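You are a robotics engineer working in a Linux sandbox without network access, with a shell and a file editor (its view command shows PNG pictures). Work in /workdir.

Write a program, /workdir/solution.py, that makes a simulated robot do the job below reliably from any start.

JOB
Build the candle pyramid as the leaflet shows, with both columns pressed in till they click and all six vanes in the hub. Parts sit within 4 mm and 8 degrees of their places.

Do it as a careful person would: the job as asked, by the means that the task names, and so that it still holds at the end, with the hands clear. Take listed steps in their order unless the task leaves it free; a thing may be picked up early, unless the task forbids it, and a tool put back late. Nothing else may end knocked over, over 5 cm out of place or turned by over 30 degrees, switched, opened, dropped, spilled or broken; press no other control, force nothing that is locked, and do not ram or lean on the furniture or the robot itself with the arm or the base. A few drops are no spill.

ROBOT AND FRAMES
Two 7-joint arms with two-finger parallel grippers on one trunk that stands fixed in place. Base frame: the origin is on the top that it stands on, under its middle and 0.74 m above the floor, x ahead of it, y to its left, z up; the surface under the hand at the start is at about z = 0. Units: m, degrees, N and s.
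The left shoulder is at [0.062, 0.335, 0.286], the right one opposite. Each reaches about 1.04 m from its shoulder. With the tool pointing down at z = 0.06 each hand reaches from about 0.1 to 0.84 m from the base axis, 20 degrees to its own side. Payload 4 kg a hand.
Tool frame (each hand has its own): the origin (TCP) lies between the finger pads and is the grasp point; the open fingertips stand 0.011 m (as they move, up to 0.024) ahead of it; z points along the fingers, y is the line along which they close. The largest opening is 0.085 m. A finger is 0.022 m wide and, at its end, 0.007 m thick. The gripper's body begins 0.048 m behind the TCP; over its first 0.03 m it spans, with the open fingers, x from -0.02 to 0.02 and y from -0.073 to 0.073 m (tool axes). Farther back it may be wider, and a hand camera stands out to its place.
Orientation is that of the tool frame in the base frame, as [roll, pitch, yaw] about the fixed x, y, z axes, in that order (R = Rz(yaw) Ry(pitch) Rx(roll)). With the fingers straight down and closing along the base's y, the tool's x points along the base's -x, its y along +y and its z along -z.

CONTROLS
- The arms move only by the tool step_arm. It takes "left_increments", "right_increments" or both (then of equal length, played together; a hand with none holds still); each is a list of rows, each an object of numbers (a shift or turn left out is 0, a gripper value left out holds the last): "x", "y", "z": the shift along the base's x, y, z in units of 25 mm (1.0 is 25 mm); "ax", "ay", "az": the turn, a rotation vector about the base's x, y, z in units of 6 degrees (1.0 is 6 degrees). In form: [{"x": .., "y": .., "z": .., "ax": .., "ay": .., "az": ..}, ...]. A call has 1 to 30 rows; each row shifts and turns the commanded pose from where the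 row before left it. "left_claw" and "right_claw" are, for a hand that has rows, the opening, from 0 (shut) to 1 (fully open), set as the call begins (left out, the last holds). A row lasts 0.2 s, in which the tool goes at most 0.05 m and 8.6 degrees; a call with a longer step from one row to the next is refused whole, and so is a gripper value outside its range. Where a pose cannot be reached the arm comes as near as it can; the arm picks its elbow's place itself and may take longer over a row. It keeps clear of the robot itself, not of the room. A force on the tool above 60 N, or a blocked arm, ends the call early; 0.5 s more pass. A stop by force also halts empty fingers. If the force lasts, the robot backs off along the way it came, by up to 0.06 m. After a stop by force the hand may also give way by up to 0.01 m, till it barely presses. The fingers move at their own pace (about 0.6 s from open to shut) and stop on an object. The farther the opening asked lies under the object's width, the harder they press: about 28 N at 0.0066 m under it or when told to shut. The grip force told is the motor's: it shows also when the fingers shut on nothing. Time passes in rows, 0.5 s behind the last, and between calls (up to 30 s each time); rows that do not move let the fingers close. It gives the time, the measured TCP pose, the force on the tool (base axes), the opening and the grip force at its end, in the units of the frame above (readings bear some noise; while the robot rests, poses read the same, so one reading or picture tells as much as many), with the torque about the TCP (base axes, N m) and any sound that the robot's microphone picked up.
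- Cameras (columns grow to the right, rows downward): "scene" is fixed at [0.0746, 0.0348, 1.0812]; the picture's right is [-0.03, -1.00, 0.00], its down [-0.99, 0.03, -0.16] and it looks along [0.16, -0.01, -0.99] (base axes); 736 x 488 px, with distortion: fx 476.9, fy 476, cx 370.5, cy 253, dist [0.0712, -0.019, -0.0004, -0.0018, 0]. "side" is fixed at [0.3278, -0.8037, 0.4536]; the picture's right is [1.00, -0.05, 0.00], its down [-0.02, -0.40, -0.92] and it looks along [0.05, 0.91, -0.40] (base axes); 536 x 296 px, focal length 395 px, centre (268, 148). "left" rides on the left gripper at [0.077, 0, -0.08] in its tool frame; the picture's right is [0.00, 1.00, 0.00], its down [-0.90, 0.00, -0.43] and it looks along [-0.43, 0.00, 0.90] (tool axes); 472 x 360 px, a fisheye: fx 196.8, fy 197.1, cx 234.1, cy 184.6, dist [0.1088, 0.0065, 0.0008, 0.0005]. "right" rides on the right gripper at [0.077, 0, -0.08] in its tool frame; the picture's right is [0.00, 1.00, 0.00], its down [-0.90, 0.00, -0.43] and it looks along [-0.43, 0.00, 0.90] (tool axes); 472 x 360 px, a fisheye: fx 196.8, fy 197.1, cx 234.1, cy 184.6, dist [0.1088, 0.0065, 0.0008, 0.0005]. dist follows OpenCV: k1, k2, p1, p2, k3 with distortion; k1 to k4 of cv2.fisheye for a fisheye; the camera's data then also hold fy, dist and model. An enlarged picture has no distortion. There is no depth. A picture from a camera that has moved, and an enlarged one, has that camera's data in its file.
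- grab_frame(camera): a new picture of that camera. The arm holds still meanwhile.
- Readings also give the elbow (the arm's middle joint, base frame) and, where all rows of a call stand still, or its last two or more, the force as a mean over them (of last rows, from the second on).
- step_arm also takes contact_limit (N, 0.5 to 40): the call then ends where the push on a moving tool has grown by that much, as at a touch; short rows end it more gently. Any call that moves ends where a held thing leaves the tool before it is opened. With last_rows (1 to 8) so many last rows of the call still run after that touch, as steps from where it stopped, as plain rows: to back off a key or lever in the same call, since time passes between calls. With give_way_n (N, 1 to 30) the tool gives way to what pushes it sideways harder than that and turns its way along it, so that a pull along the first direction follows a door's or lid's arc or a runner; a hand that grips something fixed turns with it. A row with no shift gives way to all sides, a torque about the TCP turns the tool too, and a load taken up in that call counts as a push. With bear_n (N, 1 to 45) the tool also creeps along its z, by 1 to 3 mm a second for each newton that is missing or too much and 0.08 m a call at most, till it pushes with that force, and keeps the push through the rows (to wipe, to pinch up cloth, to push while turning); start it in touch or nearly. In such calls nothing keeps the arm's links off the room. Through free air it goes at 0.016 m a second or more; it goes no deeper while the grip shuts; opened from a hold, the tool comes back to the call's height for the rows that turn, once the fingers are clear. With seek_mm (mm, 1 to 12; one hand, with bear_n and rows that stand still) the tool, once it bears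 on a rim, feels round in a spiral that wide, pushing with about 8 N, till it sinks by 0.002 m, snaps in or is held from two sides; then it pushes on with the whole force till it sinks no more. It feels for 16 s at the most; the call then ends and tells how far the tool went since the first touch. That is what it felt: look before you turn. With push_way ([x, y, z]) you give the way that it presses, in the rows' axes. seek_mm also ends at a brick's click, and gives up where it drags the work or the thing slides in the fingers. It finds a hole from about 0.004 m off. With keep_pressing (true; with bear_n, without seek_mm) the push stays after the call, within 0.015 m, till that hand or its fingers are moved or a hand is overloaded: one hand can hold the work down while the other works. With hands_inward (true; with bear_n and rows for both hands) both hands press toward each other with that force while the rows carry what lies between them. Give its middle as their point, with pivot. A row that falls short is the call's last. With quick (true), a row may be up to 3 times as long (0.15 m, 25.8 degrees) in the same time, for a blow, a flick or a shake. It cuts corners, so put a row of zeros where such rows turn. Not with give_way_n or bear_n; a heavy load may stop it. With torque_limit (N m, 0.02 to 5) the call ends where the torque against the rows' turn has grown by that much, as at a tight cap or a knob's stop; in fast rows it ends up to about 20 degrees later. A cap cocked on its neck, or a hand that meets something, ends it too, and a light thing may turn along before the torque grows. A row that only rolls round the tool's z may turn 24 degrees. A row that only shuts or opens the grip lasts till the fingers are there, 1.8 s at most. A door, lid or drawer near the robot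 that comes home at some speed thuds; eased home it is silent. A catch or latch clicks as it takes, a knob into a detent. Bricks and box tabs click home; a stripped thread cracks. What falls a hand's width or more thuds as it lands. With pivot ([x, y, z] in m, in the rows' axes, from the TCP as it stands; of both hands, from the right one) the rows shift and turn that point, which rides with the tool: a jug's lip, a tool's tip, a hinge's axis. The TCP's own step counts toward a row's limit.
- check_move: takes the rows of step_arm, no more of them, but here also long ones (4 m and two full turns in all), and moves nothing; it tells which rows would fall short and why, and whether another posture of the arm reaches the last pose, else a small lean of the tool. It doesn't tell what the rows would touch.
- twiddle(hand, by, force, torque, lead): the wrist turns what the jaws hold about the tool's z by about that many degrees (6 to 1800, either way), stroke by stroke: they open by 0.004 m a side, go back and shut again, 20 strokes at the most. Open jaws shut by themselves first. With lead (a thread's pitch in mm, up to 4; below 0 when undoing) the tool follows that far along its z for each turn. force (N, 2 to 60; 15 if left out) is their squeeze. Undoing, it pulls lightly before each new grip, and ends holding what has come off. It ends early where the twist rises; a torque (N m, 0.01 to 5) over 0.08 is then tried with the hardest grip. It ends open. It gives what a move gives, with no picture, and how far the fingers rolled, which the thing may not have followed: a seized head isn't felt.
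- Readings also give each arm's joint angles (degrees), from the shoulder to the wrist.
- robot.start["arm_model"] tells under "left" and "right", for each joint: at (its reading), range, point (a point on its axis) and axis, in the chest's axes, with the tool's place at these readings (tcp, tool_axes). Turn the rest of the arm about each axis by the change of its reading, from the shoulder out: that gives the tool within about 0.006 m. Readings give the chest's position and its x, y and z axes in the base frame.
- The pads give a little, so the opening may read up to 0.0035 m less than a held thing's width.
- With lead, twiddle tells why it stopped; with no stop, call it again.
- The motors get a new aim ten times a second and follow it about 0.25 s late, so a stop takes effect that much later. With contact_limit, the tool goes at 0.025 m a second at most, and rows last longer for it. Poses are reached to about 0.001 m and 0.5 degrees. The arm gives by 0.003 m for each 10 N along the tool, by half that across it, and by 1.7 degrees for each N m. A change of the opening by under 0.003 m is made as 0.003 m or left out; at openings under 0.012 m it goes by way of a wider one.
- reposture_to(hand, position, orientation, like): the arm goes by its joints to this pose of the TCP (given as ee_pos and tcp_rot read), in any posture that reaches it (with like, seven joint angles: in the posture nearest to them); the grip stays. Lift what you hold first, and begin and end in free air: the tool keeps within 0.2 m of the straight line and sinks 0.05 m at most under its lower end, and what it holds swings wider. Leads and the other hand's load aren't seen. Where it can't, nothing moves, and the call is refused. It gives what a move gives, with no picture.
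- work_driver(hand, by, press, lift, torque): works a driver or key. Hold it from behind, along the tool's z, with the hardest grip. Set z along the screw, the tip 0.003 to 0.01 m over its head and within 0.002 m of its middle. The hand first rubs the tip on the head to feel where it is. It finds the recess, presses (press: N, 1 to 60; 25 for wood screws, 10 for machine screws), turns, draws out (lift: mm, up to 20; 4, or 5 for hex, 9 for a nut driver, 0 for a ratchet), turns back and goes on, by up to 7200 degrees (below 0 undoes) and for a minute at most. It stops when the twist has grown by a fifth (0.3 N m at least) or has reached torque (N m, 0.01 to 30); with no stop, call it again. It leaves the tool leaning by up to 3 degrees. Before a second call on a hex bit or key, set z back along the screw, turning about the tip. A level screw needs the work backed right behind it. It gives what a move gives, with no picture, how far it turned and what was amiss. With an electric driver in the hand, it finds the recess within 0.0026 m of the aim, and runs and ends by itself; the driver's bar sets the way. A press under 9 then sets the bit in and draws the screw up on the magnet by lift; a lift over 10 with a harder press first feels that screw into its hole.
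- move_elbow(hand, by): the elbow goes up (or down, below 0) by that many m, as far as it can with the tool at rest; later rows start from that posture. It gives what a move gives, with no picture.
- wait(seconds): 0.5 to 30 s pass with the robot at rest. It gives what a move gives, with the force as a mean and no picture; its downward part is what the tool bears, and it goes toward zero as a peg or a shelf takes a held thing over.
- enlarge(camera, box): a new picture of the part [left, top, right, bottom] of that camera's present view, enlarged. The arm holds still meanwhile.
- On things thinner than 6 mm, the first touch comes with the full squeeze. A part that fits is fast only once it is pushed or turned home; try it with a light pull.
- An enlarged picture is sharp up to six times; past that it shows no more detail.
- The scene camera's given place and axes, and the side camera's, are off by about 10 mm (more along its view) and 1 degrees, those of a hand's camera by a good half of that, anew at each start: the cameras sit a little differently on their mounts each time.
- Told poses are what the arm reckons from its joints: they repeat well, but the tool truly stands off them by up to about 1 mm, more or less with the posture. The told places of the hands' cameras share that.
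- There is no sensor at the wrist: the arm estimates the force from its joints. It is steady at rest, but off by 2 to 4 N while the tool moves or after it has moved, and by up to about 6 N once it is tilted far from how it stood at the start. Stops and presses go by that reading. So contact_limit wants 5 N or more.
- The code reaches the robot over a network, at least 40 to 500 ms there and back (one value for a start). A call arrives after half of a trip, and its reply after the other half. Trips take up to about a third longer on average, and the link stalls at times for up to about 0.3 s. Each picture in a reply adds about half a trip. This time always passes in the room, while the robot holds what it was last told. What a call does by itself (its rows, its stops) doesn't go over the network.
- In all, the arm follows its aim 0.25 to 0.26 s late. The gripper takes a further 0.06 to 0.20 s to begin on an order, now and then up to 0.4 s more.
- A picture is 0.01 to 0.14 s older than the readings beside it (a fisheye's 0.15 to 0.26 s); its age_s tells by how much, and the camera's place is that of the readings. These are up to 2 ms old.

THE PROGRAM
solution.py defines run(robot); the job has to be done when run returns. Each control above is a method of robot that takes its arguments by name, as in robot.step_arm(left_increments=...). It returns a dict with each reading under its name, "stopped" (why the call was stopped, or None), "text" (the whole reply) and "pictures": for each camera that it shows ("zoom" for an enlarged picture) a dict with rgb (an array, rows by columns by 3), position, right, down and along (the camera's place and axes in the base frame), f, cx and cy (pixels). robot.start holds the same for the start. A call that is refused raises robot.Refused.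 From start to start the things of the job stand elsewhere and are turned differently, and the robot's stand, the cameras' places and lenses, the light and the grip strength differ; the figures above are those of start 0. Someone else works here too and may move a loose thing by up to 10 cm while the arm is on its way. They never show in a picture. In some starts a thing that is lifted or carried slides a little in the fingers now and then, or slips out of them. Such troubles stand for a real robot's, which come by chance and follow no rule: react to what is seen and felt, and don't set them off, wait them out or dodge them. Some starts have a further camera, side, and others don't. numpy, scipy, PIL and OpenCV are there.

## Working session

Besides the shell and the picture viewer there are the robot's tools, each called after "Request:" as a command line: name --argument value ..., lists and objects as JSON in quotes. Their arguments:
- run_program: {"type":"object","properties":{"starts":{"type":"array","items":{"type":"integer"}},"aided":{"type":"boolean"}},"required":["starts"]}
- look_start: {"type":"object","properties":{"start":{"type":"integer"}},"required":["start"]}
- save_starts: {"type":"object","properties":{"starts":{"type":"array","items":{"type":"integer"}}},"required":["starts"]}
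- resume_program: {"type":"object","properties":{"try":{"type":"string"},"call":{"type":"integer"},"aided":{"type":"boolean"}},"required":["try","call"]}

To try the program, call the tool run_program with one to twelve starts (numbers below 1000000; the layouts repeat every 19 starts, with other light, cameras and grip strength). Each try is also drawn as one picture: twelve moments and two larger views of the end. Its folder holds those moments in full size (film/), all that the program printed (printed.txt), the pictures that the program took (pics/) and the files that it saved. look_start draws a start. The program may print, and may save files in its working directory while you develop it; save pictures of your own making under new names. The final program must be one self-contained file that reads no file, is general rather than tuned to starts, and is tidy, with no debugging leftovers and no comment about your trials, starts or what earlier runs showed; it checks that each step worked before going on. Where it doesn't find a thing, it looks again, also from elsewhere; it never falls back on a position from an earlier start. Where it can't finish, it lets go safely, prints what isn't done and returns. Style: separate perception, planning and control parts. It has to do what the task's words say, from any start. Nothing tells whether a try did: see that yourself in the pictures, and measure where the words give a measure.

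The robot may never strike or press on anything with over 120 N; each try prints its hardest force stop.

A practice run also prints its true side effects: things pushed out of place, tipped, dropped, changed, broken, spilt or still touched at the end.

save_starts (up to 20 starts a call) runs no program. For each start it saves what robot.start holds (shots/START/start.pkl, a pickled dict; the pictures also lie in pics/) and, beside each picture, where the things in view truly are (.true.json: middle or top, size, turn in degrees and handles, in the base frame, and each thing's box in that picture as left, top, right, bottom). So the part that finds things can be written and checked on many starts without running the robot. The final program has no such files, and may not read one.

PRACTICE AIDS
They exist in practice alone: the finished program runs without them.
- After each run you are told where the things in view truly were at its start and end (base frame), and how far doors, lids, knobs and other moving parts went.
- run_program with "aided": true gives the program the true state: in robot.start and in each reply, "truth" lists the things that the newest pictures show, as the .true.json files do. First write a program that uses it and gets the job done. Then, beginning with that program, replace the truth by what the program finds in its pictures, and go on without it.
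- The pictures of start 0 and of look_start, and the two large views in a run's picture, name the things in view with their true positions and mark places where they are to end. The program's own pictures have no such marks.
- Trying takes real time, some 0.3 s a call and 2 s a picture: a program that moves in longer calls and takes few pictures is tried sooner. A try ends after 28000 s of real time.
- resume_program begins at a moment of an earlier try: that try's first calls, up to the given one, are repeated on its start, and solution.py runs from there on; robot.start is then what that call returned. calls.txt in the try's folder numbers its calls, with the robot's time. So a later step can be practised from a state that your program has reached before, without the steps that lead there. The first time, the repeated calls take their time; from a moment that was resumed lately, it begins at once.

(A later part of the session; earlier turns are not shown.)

View /workdir/runs/012_start0/film.png

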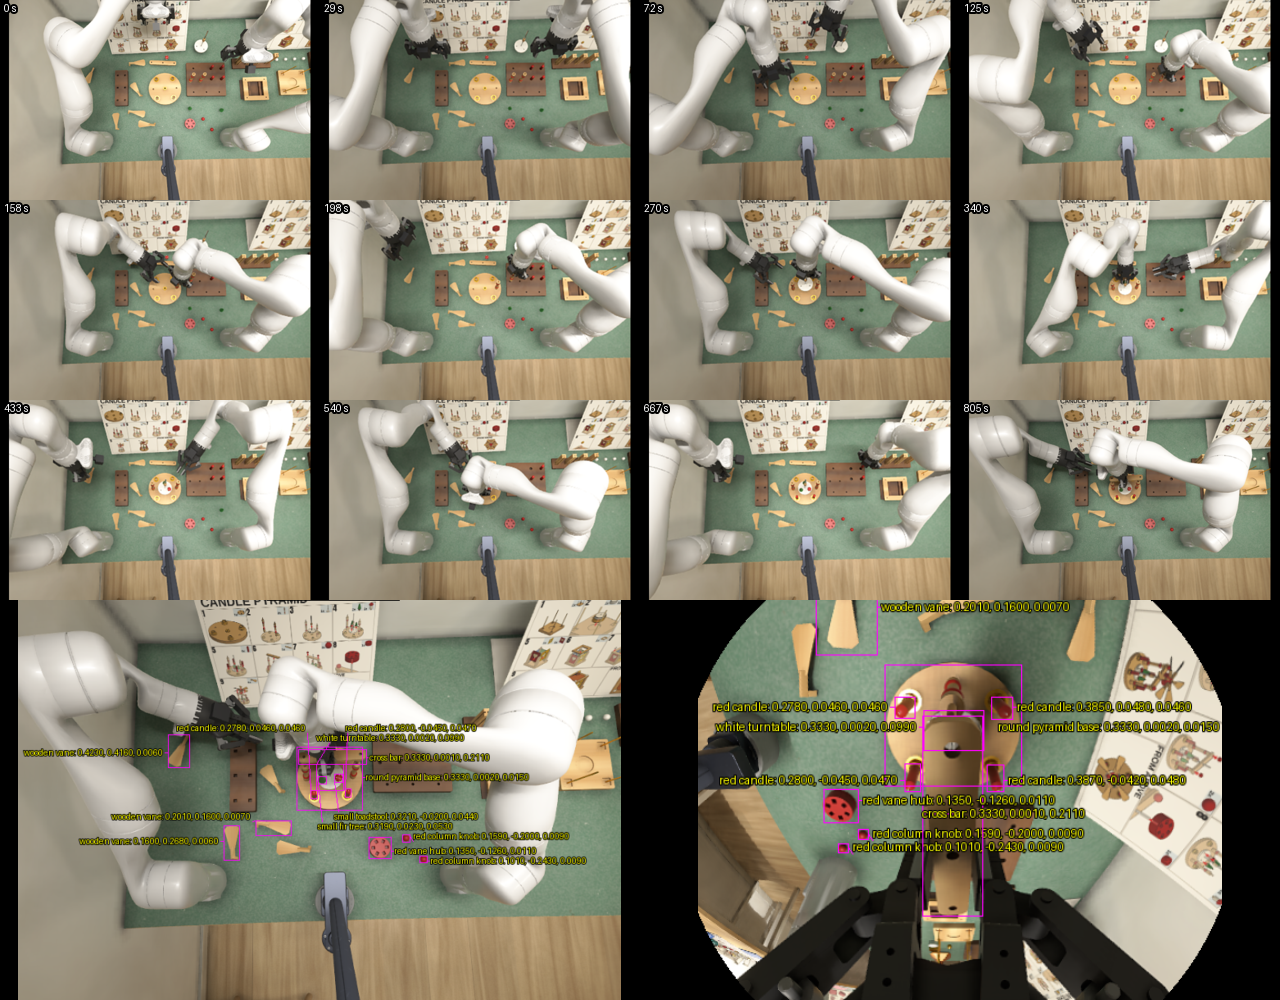

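```bash
cd /workdir && sed -n 1,125p runs/012_start0/dev.txt | cut -c1-170; sed -n 60,100p runs/012_start0/calls.txt | cut -c1-200
```

```text
SURVEY t79 c44 lost [] ba64 ho32 ra55 tu79 hu84 ba83 co79 co77 va94 va88 va87 va87 va85 va84 ca96 ca93 ca93 ca91 tr75 tr62 to85 kn89 kn88 cpu 40

PLAN t79 c44 column [ 368.1 -193.3   85.5] lean 0 right cost 0/25 tilt 0 side -72 cpu 0.6
 confirm 0.83 [0.2 0.4 0.5] 0.2 pic 28
    glide [-0.3  0.4  0.4] miss [ 0.3 -0.4 -0.4] 0.06 F [ 0.1 -2.3  2.3]
    glide [ -0.4   0.5 -54.8] miss [-0.1  0.1  0.8] 0.06 F [-0.1 -1.3  0.9]
    glide [ 0.1 -0.1 -0.8] miss [ 0.2  0.2 -0.3] 0.06 F [ 0.5 -0.3  2.1]
    glide [-0.2 -0.2  0.3] miss [-0.  -0.9 -0.5] 0.39 F [-1.4 -0.2  2.3]
    glide [0.  0.9 0.5] miss [0.1 0.1 0.7] 0.06 F [-1.6 -1.6  1.1]
    glide [-0.1 -0.1 -0.7] miss [-0.   0.2 -0.5] 0.06 F [-2.2 -1.3  0.9]
    glide [-0.  -0.1 -6.5] miss [0.2 0.3 0.1] 0.06 F [-0.3 -1.2  1. ]
    glide [ 0.  0. 30.] miss [ 0.  -0.5  0. ] 0.00 F [-0.6 -0.1 -1.2]
 picked t127 c56 opening 18.0
 meas r sup 0.93 0.74 part [-0.4  0.5 -1.1  0.7  0.3  0.2] guide [-0.2  0.5  0.2  0.   0.   0.1] off [-0.4  0.7 78.7] pic 29
    glide [ -1.2   0.5 -56.7] miss [-0.1  0.2 -0.1] 0.15 F [ 0.5 -0.7  0.2]
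 watch True t142 c60 side 60 (own -44) elev 27 dist 0.23 cpu 1.6
 meas rl sup 0.78 0.78 part [ 0.1 -0.6  1.4 -0.5 -0.1  0.1] guide [ 0.  -0.4  0.   0.1 -0.  -0.1] off [-0.3 -0.4 23.5] pic 30
    glide [  1.1  -0.7 -10.5] miss [ 0.1 -0.2  0.1] 0.22 F [-0.5 -1.1 -0.7]
    glide [-0.1  0.2 -0.1] miss [ 0.2 -0.2 -0. ] 0.26 F [ 0.5 -2.2  0.4]
    glide [-0.2  0.2  0. ] miss [-0.8  0.4 -0.5] 0.40 F [ 1.  -0.8 -0.5]
    glide [ 0.8 -0.4  0.5] miss [ 0.3 -0.   0.5] 0.10 F [-0.3 -1.6  0. ]
 meas rl sup 0.76 0.77 part [ 0.  -0.  -0.1 -0.1 -0.   0.2] guide [-0.2  0.4 -0.   0.  -0.  -0.1] off [ 0.7  0.2 13.5] pic 32
    glide [-0.5 -0.4 -0.5] miss [ 0.4 -0.4 -0.5] 0.14 F [-0.7 -1.8  0. ]
    glide [-0.4  0.4  0.5] miss [-0.6  0.6  0.4] 0.14 F [1.  0.3 0.3]
    glide [ 0.6 -0.6 -0.4] miss [ 0.4 -0.7 -0. ] 0.42 F [ 0.7 -0.4  1. ]
    glide [-0.4  0.7  0. ] miss [0.4 0.3 0.1] 0.35 F [ 1.4 -0.6  0.8]
 meas rl sup 0.74 0.77 part [-0.1  0.  -0.1 -0.1  0.   0.3] guide [-0.  -0.1 -0.1 -0.  -0.   0. ] off [-0.5  0.1 13.1] pic 34
    glide [-0.3 -0.6 -0.1] miss [-0.6  0.1  0.2] 0.20 F [ 0.3 -2.9 -0.4]
    glide [ 0.6 -0.1 -0.2] miss [ 0.6  0.1 -0.4] 0.22 F [ 0.5 -1.5 -0.2]
    glide [-0.6 -0.1  0.4] miss [-0.6 -0.2 -0.3] 0.32 F [ 0.5 -0.7  0.6]
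    glide [0.6 0.2 0.3] miss [ 0.6 -0.1  0.1] 0.50 F [ 0.1 -0.9  0.9]
 meas rl sup 0.77 0.77 part [ 0.  -0.   0.1  0.  -0.   0.5] guide [ 0.3 -0.2 -0.   0.  -0.  -0. ] off [-0.4  0.4 13.2] pic 36
    glide [-0.4  0.4 -0.2] miss [-0.8 -0.3  0.1] 0.22 F [-0.2 -1.5 -1.3]
    glide [ 0.8  0.3 -0.1] miss [0.2 0.7 0.1] 0.22 F [-1.1  0.  -1.1]
    glide [-0.2 -0.7 -0.1] miss [ 0.3 -0.5  0.2] 0.22 F [-0.2 -1.3  0.3]
    glide [-0.3  0.5 -0.2] miss [-0.5  0.5  0.2] 0.49 F [-0.4  0.1  0. ]
    glide [  0.5  -0.5 -13.2] miss [-0.2  0.5  1.5] 0.13 F [-0.3 -1.1  5.3]
    glide [ 0.2 -0.5 -1.5] miss [0.1 0.4 1.5] 0.13 F [-0.7 -1.   7.4]
    glide [-0.1 -0.4 -1.5] miss [0.5 0.5 1.2] 0.17 F [-0.5 -0.5 11. ]
 lower t168 c87 left 1.2 side [0.9 0.5] F [-0.5 -0.5 11. ]
  >> call 88 step_arm t=169 None ['heard: snap']
 click False t170 c90 left -10.0 F [-1.  -4.8 16.8]
    glide [ 0.   0.  56.7] miss [-0.6 -0.9 -7.8] 0.10 F [0.  1.2 0.1]
 meas rl sup 0.29 0.78 part [-1.2 -0.3  3.2 -0.9  0.1 -1.3] guide [-0.1  0.   0.1 -0.   0.   0.1] off [ 0.3 -0.  -6.9] pic 38

PLAN t174 c94 column [ 369.5 -139.3   85.6] lean 0 right cost 0/20 tilt 0 side -56 cpu 0.5
 confirm 0.83 [-0.1  0.2 -0.2] 0.1 pic 40
    glide [0.1 0.2 0.2] miss [-0.1 -0.2 -0.2] 0.16 F [-1.1 -2.3  0.2]
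    glide [ -0.1   0.2 -55. ] miss [ 0.3 -0.5  0.6] 0.14 F [-0.6 -0.9  1. ]
    glide [-0.3  0.5 -0.6] miss [ 0.3  0.7 -0.5] 0.11 F [ 1.5 -1.3  1. ]
    glide [-0.3 -0.7  0.5] miss [ 0.3 -0.4  0.5] 0.11 F [ 1.  -1.4  0.3]
    glide [-0.3  0.4 -0.5] miss [-0.2 -0.3  0.2] 0.29 F [-1.3 -2.1  0. ]
    glide [ 0.2  0.3 -0.2] miss [-0.3  0.8  0.1] 0.29 F [-0.3 -1.6 -0.3]
    glide [ 0.3 -0.8 -7.1] miss [ 0.3 -0.6 -0.7] 0.25 F [-0.4 -2.2  1.6]
    glide [-0.3  0.6  0.7] miss [ 0.1 -0.1  0.2] 0.45 F [-0.2 -1.7  1.3]
    glide [ 0.  0. 30.] miss [-0.4  0.  -0.4] 0.00 F [ 1.5 -0.1 -0.4]
 picked t194 c107 opening 18.0
 park left True t198 c108
 meas r sup 0.93 0.73 part [ 0.5 -0.2  0.6  0.4  0.  -0.1] guide [-0.1  0.6 -0.2 -0.   0.   0.1] off [ 1.   0.3 80.1] pic 41
    glide [ -1.1   0.9 -58.1] miss [0.3 0.1 0.4] 0.37 F [-0.4  0.   0.6]
 watch True t213 c112 side 60 (own -44) elev 27 dist 0.23 cpu 1.6
 meas rl sup 0.78 0.81 part [ 0.1 -0.4 -0.2 -0.7 -0.3  0.7] guide [ 0.2 -0.  -0.1  0.   0.1 -0.1] off [ 0.2 -1.6 21.9] pic 42
    glide [ 0.7 -0.5 -8.9] miss [-0.5 -0.3  0.2] 0.52 F [ 0.2 -1.2  2.1]
    glide [ 0.5  0.3 -0.2] miss [-0.1  0.2 -0.3] 0.23 F [-0.9 -1.   1.7]
    glide [ 0.1 -0.2  0.3] miss [-0.2  0.2 -0.2] 0.23 F [-0.9 -1.   1.8]
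    glide [ 0.2 -0.2  0.2] miss [1.  0.3 0.7] 0.51 F [0.  0.  1.6]
 meas rl sup 0.77 0.78 part [-0.  -0.   0.2 -0.   0.   0.5] guide [-0.2 -0.1  0.1 -0.   0.   0.1] off [ 0.6  1.1 13.7] pic 44
    glide [-1.  -0.4 -0.7] miss [-0.2 -0.6 -0.2] 0.39 F [0.3 0.6 0.4]
    glide [0.2 0.6 0.2] miss [ 0.1  0.2 -0.5] 0.32 F [ 0.4 -1.4  2.6]
    glide [-0.1 -0.2  0.5] miss [-0.3  0.2  0.6] 0.23 F [-0.5 -2.1  1.2]
    glide [ 0.3 -0.2 -0.6] miss [-0.5 -0.9 -0.1] 0.30 F [-0.8 -1.2  1.3]
 meas rl sup 0.75 0.74 part [ 0.2 -0.4  0.2 -0.1 -0.1 -0. ] guide [-0.1 -0.2  0.1 -0.   0.  -0. ] off [ 0.2 -1.4 13.1] pic 46
    glide [ 0.6  0.9 -0.1] miss [0.7 1.  0.2] 0.26 F [-1.3 -1.3  0.4]
    glide [-0.7 -1.  -0.2] miss [ 0.1 -0.3 -0.3] 0.25 F [-0.5 -0.6  0. ]
    glide [-0.1  0.3  0.3] miss [-0.1 -0.4  0.3] 0.20 F [-0.1 -1.2  1. ]
    glide [ 0.1  0.4 -0.3] miss [-0.1  0.7 -0.8] 0.20 F [-0.7 -2.2  0.1]
 meas rl sup 0.71 0.80 part [-0.2  0.5 -0.1  0.4  0.2  0.2] guide [ 0.   0.4 -0.1  0.   0.  -0.1] off [-0.2  1.6 12.2] pic 48
    glide [-0.6 -0.3  0.8] miss [ 0.3 -0.1  0.6] 0.28 F [0.  1.2 0.3]
    glide [-0.3  0.1 -0.6] miss [-1.  -0.2  0.2] 0.28 F [-0.1  0.9  0.6]
    glide [ 1.   0.2 -0.2] miss [0.4 0.1 0.1] 0.43 F [-0.1 -1.2  0.8]
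    glide [-0.4 -0.1 -0.1] miss [0.4 0.3 0.2] 0.28 F [-1.2  0.3 -0.1]
  >> call 137 step_arm t=236 stopped in row 14 (right hand): the force on the tool changed by as much as was asked; the commanded pose now lies on the row's line, as far 
    glide [ -0.4  -0.3 -13.2] miss [ 0.2 -0.1  1.6] 0.15 F [-0.5 -1.5  1.5]
    glide [-0.2  0.1 -1.6] miss [0.3 0.1 1.5] 0.07 F [-0.6 -1.7  3.5]
    glide [-0.3 -0.1 -1.5] miss [-0.1  0.7  1.2] 0.30 F [-0.7 -1.9  7.6]
 lower t239 c139 left 1.2 side [0.6 0.5] F [-0.7 -1.9  7.6]
  >> call 141 step_arm t=241 None ['heard: snap']
 click False t242 c142 left -8.7 F [-2.1 -4.3 17.5]
    glide [ 0.  0. 57.] miss [-0.8 -1.1 -9.1] 0.10 F [ 0.1 -0.5  0. ]
 meas rl sup 0.45 0.78 part [-0.2 -0.6  6.  -0.5 -0.2  0.2] guide [ 0.6 -0.3 -0.2 -0.   0.   0.1] off [ 0.  -0.1 -2.6] pic 50

PLAN t246 c146 turntable [ 569.4 -209.9   95.1] lean 0 right cost 0/21 tilt 0 side -56 cpu 0.3
 confirm 0.94 [-0.5  0.6  0.1] 0.3 pic 52
    glide [0.5 0.2 0.3] miss [ 0.1 -0.1 -0.3] 0.16 F [0.1 0.1 1.1]
    glide [ -0.4   0.1 -48.3] miss [0.8 0.3 0.7] 0.37 F [-0.2 -1.4  1.6]
    glide [-0.8 -0.3 -0.7] miss [-0.1 -0.1 -0.1] 0.46 F [-1.1 -0.7  2.6]
    glide [ 0.1  0.1 -6.9] miss [ 0.1 -0.1  0. ] 0.23 F [-0.3 -2.6  1.4]
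    glide [ 0.  0. 30.] miss [-0.1 -0.1  0.1] 0.00 F [ 0.3 -0.8  0.9]
 picked t262 c155 opening 6.0
 meas r sup 0.73 0.87 part [ 0.2  0.5 -1.1  0.1  0.1 -0.6] guide [-0.3  0.4 -0.2 -0.   0.   0. ] off [ 0.2 -0.4 86.8] pic 53
    glide [ -0.6  -1.1 -56.8] miss [-0.  -0.2 -0.3] 0.19 F [-0.9 -2.4  0. ]
 watch True t273 c158 side 67 (own -29) elev 21 dist 0.28 cpu 1.0
 meas rl sup 0.74 0.85 part [-0.3 -0.1  0.5  0.   0.  -0.1] guide [-0.1 -0.1 -0.   0.  -0.1 -0.3] off [-0.5 -0.2 30.2] pic 54
    glide [ 0.  -0.2 -9.2] miss [-0.  -0.5  0.5] 0.19 F [-0.7 -0.9 -1.6]
    glide [ 0.   0.5 -0.5] miss [0.1 0.5 0.2] 0.57 F [ 0.  -1.4 -1. ]
    glide [-0.1 -0.5 -0.2] miss [-0.3 -0.  -0.1] 0.19 F [-1.   0.2 -0.8]
    glide [0.3 0.  0.1] miss [-0.3 -0.1 -0.2] 0.19 F [-1.   0.2 -0.8]
 meas rl sup 0.72 0.78 part [ 0.2 -0.1 -0.3 -0.1 -0.  -0.1] guide [-0.2  0.4 -0.1  0.1  0.  -0.5] off [-0.3 -0.  20.6] pic 56
    glide [ 0.3 -0.1  0.4] miss [ 0.6 -0.1  0.3] 0.06 F [-0.2 -1.6 -0.9]
    glide [-0.6  0.1 -0.3] miss [-0.4 -0.   0. ] 0.06 F [-1.5  0.2 -0.3]
    glide [ 0.4  0.  -0. ] miss [-0.4 -0.   0. ] 0.06 F [-1.6  0.2 -0.3]
    glide [ 0.4  0.  -0. ] miss [ 0.3  0.3 -0.7] 0.49 F [-0.9 -1.9 -1.5]
    glide [ -0.4  -0.3 -20.3] miss [ 0.3  0.  -0.1] 0.11 F [-1.4  1.3  0.4]
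 lower t288 c171 left -0.1 side [ 0.5 -0.3] F [-1.4  1.3  0.4]
    glide [ 0.   0.  49.1] miss [0.3 0.  0.3] 0.00 F [-0.1 -0.6  0.4]
 meas rl sup 0.84 0.77 part [ 0.4  0.4 -0.1  0.1  0.1  0.1] guide [ 0.2 -0.4  0.1 -0.  -0.   0.5] off [-0.4 -0.4 -0.3] pic 58

PLAN t292 c175 tree [ 217.5 -131.3   26.6] lean 0 left cost 0/53 tilt 25 side -21 cpu 1.1
 park right True t299 c176
 confirm 0.71 [-1.3  0.1 -1. ] 0.8 pic 60
    glide [-0.5  0.4 -1. ] miss [-0.2  0.3  0.2] 0.21 F [-2.5  0.  -0.6]
    glide [-22.8   8.7 -51.8] miss [ 0.5 -0.  -0.5] 0.21 F [-1.7  1.4 -0.8]
    glide [-0.5  0.   0.5] miss [ 0.8 -0.3  0.7] 0.29 F [-2.   1.7 -0.4]
    glide [-0.8  0.3 -0.7] miss [-0.6 -0.4 -0.7] 0.29 F [-1.5  0.8 -0.4]
    glide [0.6 0.4 0.7] miss [-0.   0.5 -0. ] 0.21 F [-1.8  0.9 -0.6]
60 141.5 s step_arm
61 141.7 s enlarge
62 141.9 s enlarge
63 144.0 s step_arm
64 145.1 s step_arm
65 146.1 s step_arm
66 147.1 s step_arm
67 147.3 s enlarge
68 147.5 s enlarge
69 148.8 s step_arm
70 149.8 s step_arm
71 150.9 s step_arm
72 151.9 s step_arm
73 152.0 s enlarge
74 152.3 s enlarge
75 153.6 s step_arm
76 154.6 s step_arm
77 155.7 s step_arm
78 156.7 s step_arm
79 156.8 s enlarge
80 157.0 s enlarge
81 158.3 s step_arm
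82 159.4 s step_arm
83 160.4 s step_arm
84 161.4 s step_arm
85 164.9 s step_arm
86 166.3 s step_arm
87 167.8 s step_arm
88 168.6 s step_arm
89 169.4 s step_arm
90 170.3 s step_arm
91 171.7 s step_arm
92 174.4 s step_arm
93 174.5 s enlarge
94 174.7 s enlarge
95 178.2 s step_arm
96 179.2 s step_arm
97 179.3 s enlarge
98 180.5 s step_arm
99 184.0 s step_arm
100 185.0 s step_arm
```

```bash
cd /workdir && cat dev/fake.py dev/load.py; cat runs/012_start0/printed.txt | head; ls runs/012_start0 runs/012_start0/st; du -sh runs/012_start0/*; df -h /workdir /tmp | tail -2; grep -h "call 137\|call 430" runs/012_start0/dev.txt
```

```text
"""offline kinematic stand-in for the robot, to test the planner"""
import pickle,sys,numpy as np
g={}; exec(compile(open('/workdir/solution.py').read(),'solution.py','exec'),g); globals().update({k:v for k,v in g.items() if k!='__builtins__'})
class Fake:
    class Refused(Exception): pass
    def __init__(s,k):
        s.start=pickle.load(open(f'/workdir/shots/{k}/start.pkl','rb')); s.r={k:v for k,v in s.start.items() if k not in('pictures','arm_model')}; s.r['text']=''; s.r['stopped']=None
        s.arm={h:Arm(s.start['arm_model'][h],np.array(s.start['chest position'])) for h in HANDS}
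    def set(s,h,q,T):
        s.r[h+'_joint angles']=q; s.r[h+'_ee_pos']=T[:3,3]; s.r[h+'_tcp_rot']=Rotation.from_matrix(T[:3,:3]).as_euler('xyz',degrees=True)
    def step_arm(s,**a):
        for h in HANDS:
            if h+'_increments' in a:
                T=pose(s.r[h+'_ee_pos'],Rotation.from_euler('xyz',s.r[h+'_tcp_rot'],degrees=True).as_matrix()); Ts=[]
                for r in a[h+'_increments']:
                    N=pose(T[:3,3]+.025*np.array([r.get(k,0) for k in 'xyz']),Rotation.from_rotvec([6*r.get(k,0) for k in('ax','ay','az')],degrees=True).as_matrix()@T[:3,:3]); Ts+=line(T,N); T=N; s.r['t']+=.2
                s.set(h,s.arm[h].follow(np.array(s.r[h+'_joint angles']),Ts)[-1],T)
                if h+'_claw' in a: s.r[h+'_opening']=a[h+'_claw']*.085
        s.r['t']+=.7; return dict(s.r)
    def reposture_to(s,hand,position,orientation,like):
        s.r['t']+=1+np.abs(np.array(like)-s.r[hand+'_joint angles']).max()/20; s.set(hand,np.array(like),s.arm[hand].tool(np.array(like))); return dict(s.r)
    def enlarge(s,camera,box): return dict(s.r,pictures={'zoom':dict(rgb=np.zeros((8,8,3),np.uint8),f=500,cx=4,cy=4)})
if __name__=='__main__':
    import os; os.chdir('/tmp')
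    for k in sys.argv[1:]: print('--',k); run(Fake(int(k)))
import glob as _g
def load(*files):
    g={}
    for f in files: exec(compile(open('/workdir/'+f).read(),f,'exec'),g)
    return {k:v for k,v in g.items() if k!='__builtins__'}
runs/012_start0:
calls.txt
dev.txt
film
film.png
lg
pics
printed.txt
solution.py
st

runs/012_start0/st:
146.pkl
175.pkl
210.pkl
246.pkl
296.pkl
346.pkl
387.pkl
436.pkl
44.pkl
479.pkl
94.pkl
12K	runs/012_start0/calls.txt
36K	runs/012_start0/dev.txt
3.3M	runs/012_start0/film
1.6M	runs/012_start0/film.png
41M	runs/012_start0/lg
43M	runs/012_start0/pics
0	runs/012_start0/printed.txt
116K	runs/012_start0/solution.py
3.9M	runs/012_start0/st
/dev/vda        252G  2.0G   80G   3% /
/dev/vda        252G  2.0G   80G   3% /
  >> call 137 step_arm t=236 stopped in row 14 (right hand): the force on the tool changed by as much as was asked; the commanded pose now lies on the row's line, as far along as the tool got ["stopped in row 14 (right hand): the force on the tool changed by as much as was asked; the commanded pose now lies on the row's line, as far along as the tool got"]
  >> call 430 step_arm t=703 stopped in row 12 (right hand): the force on the tool changed by as much as was asked; the commanded pose now lies on the row's line, as far along as the tool got ["stopped in row 12 (right hand): the force on the tool changed by as much as was asked; the commanded pose now lies on the row's line, as far along as the tool got"]
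```

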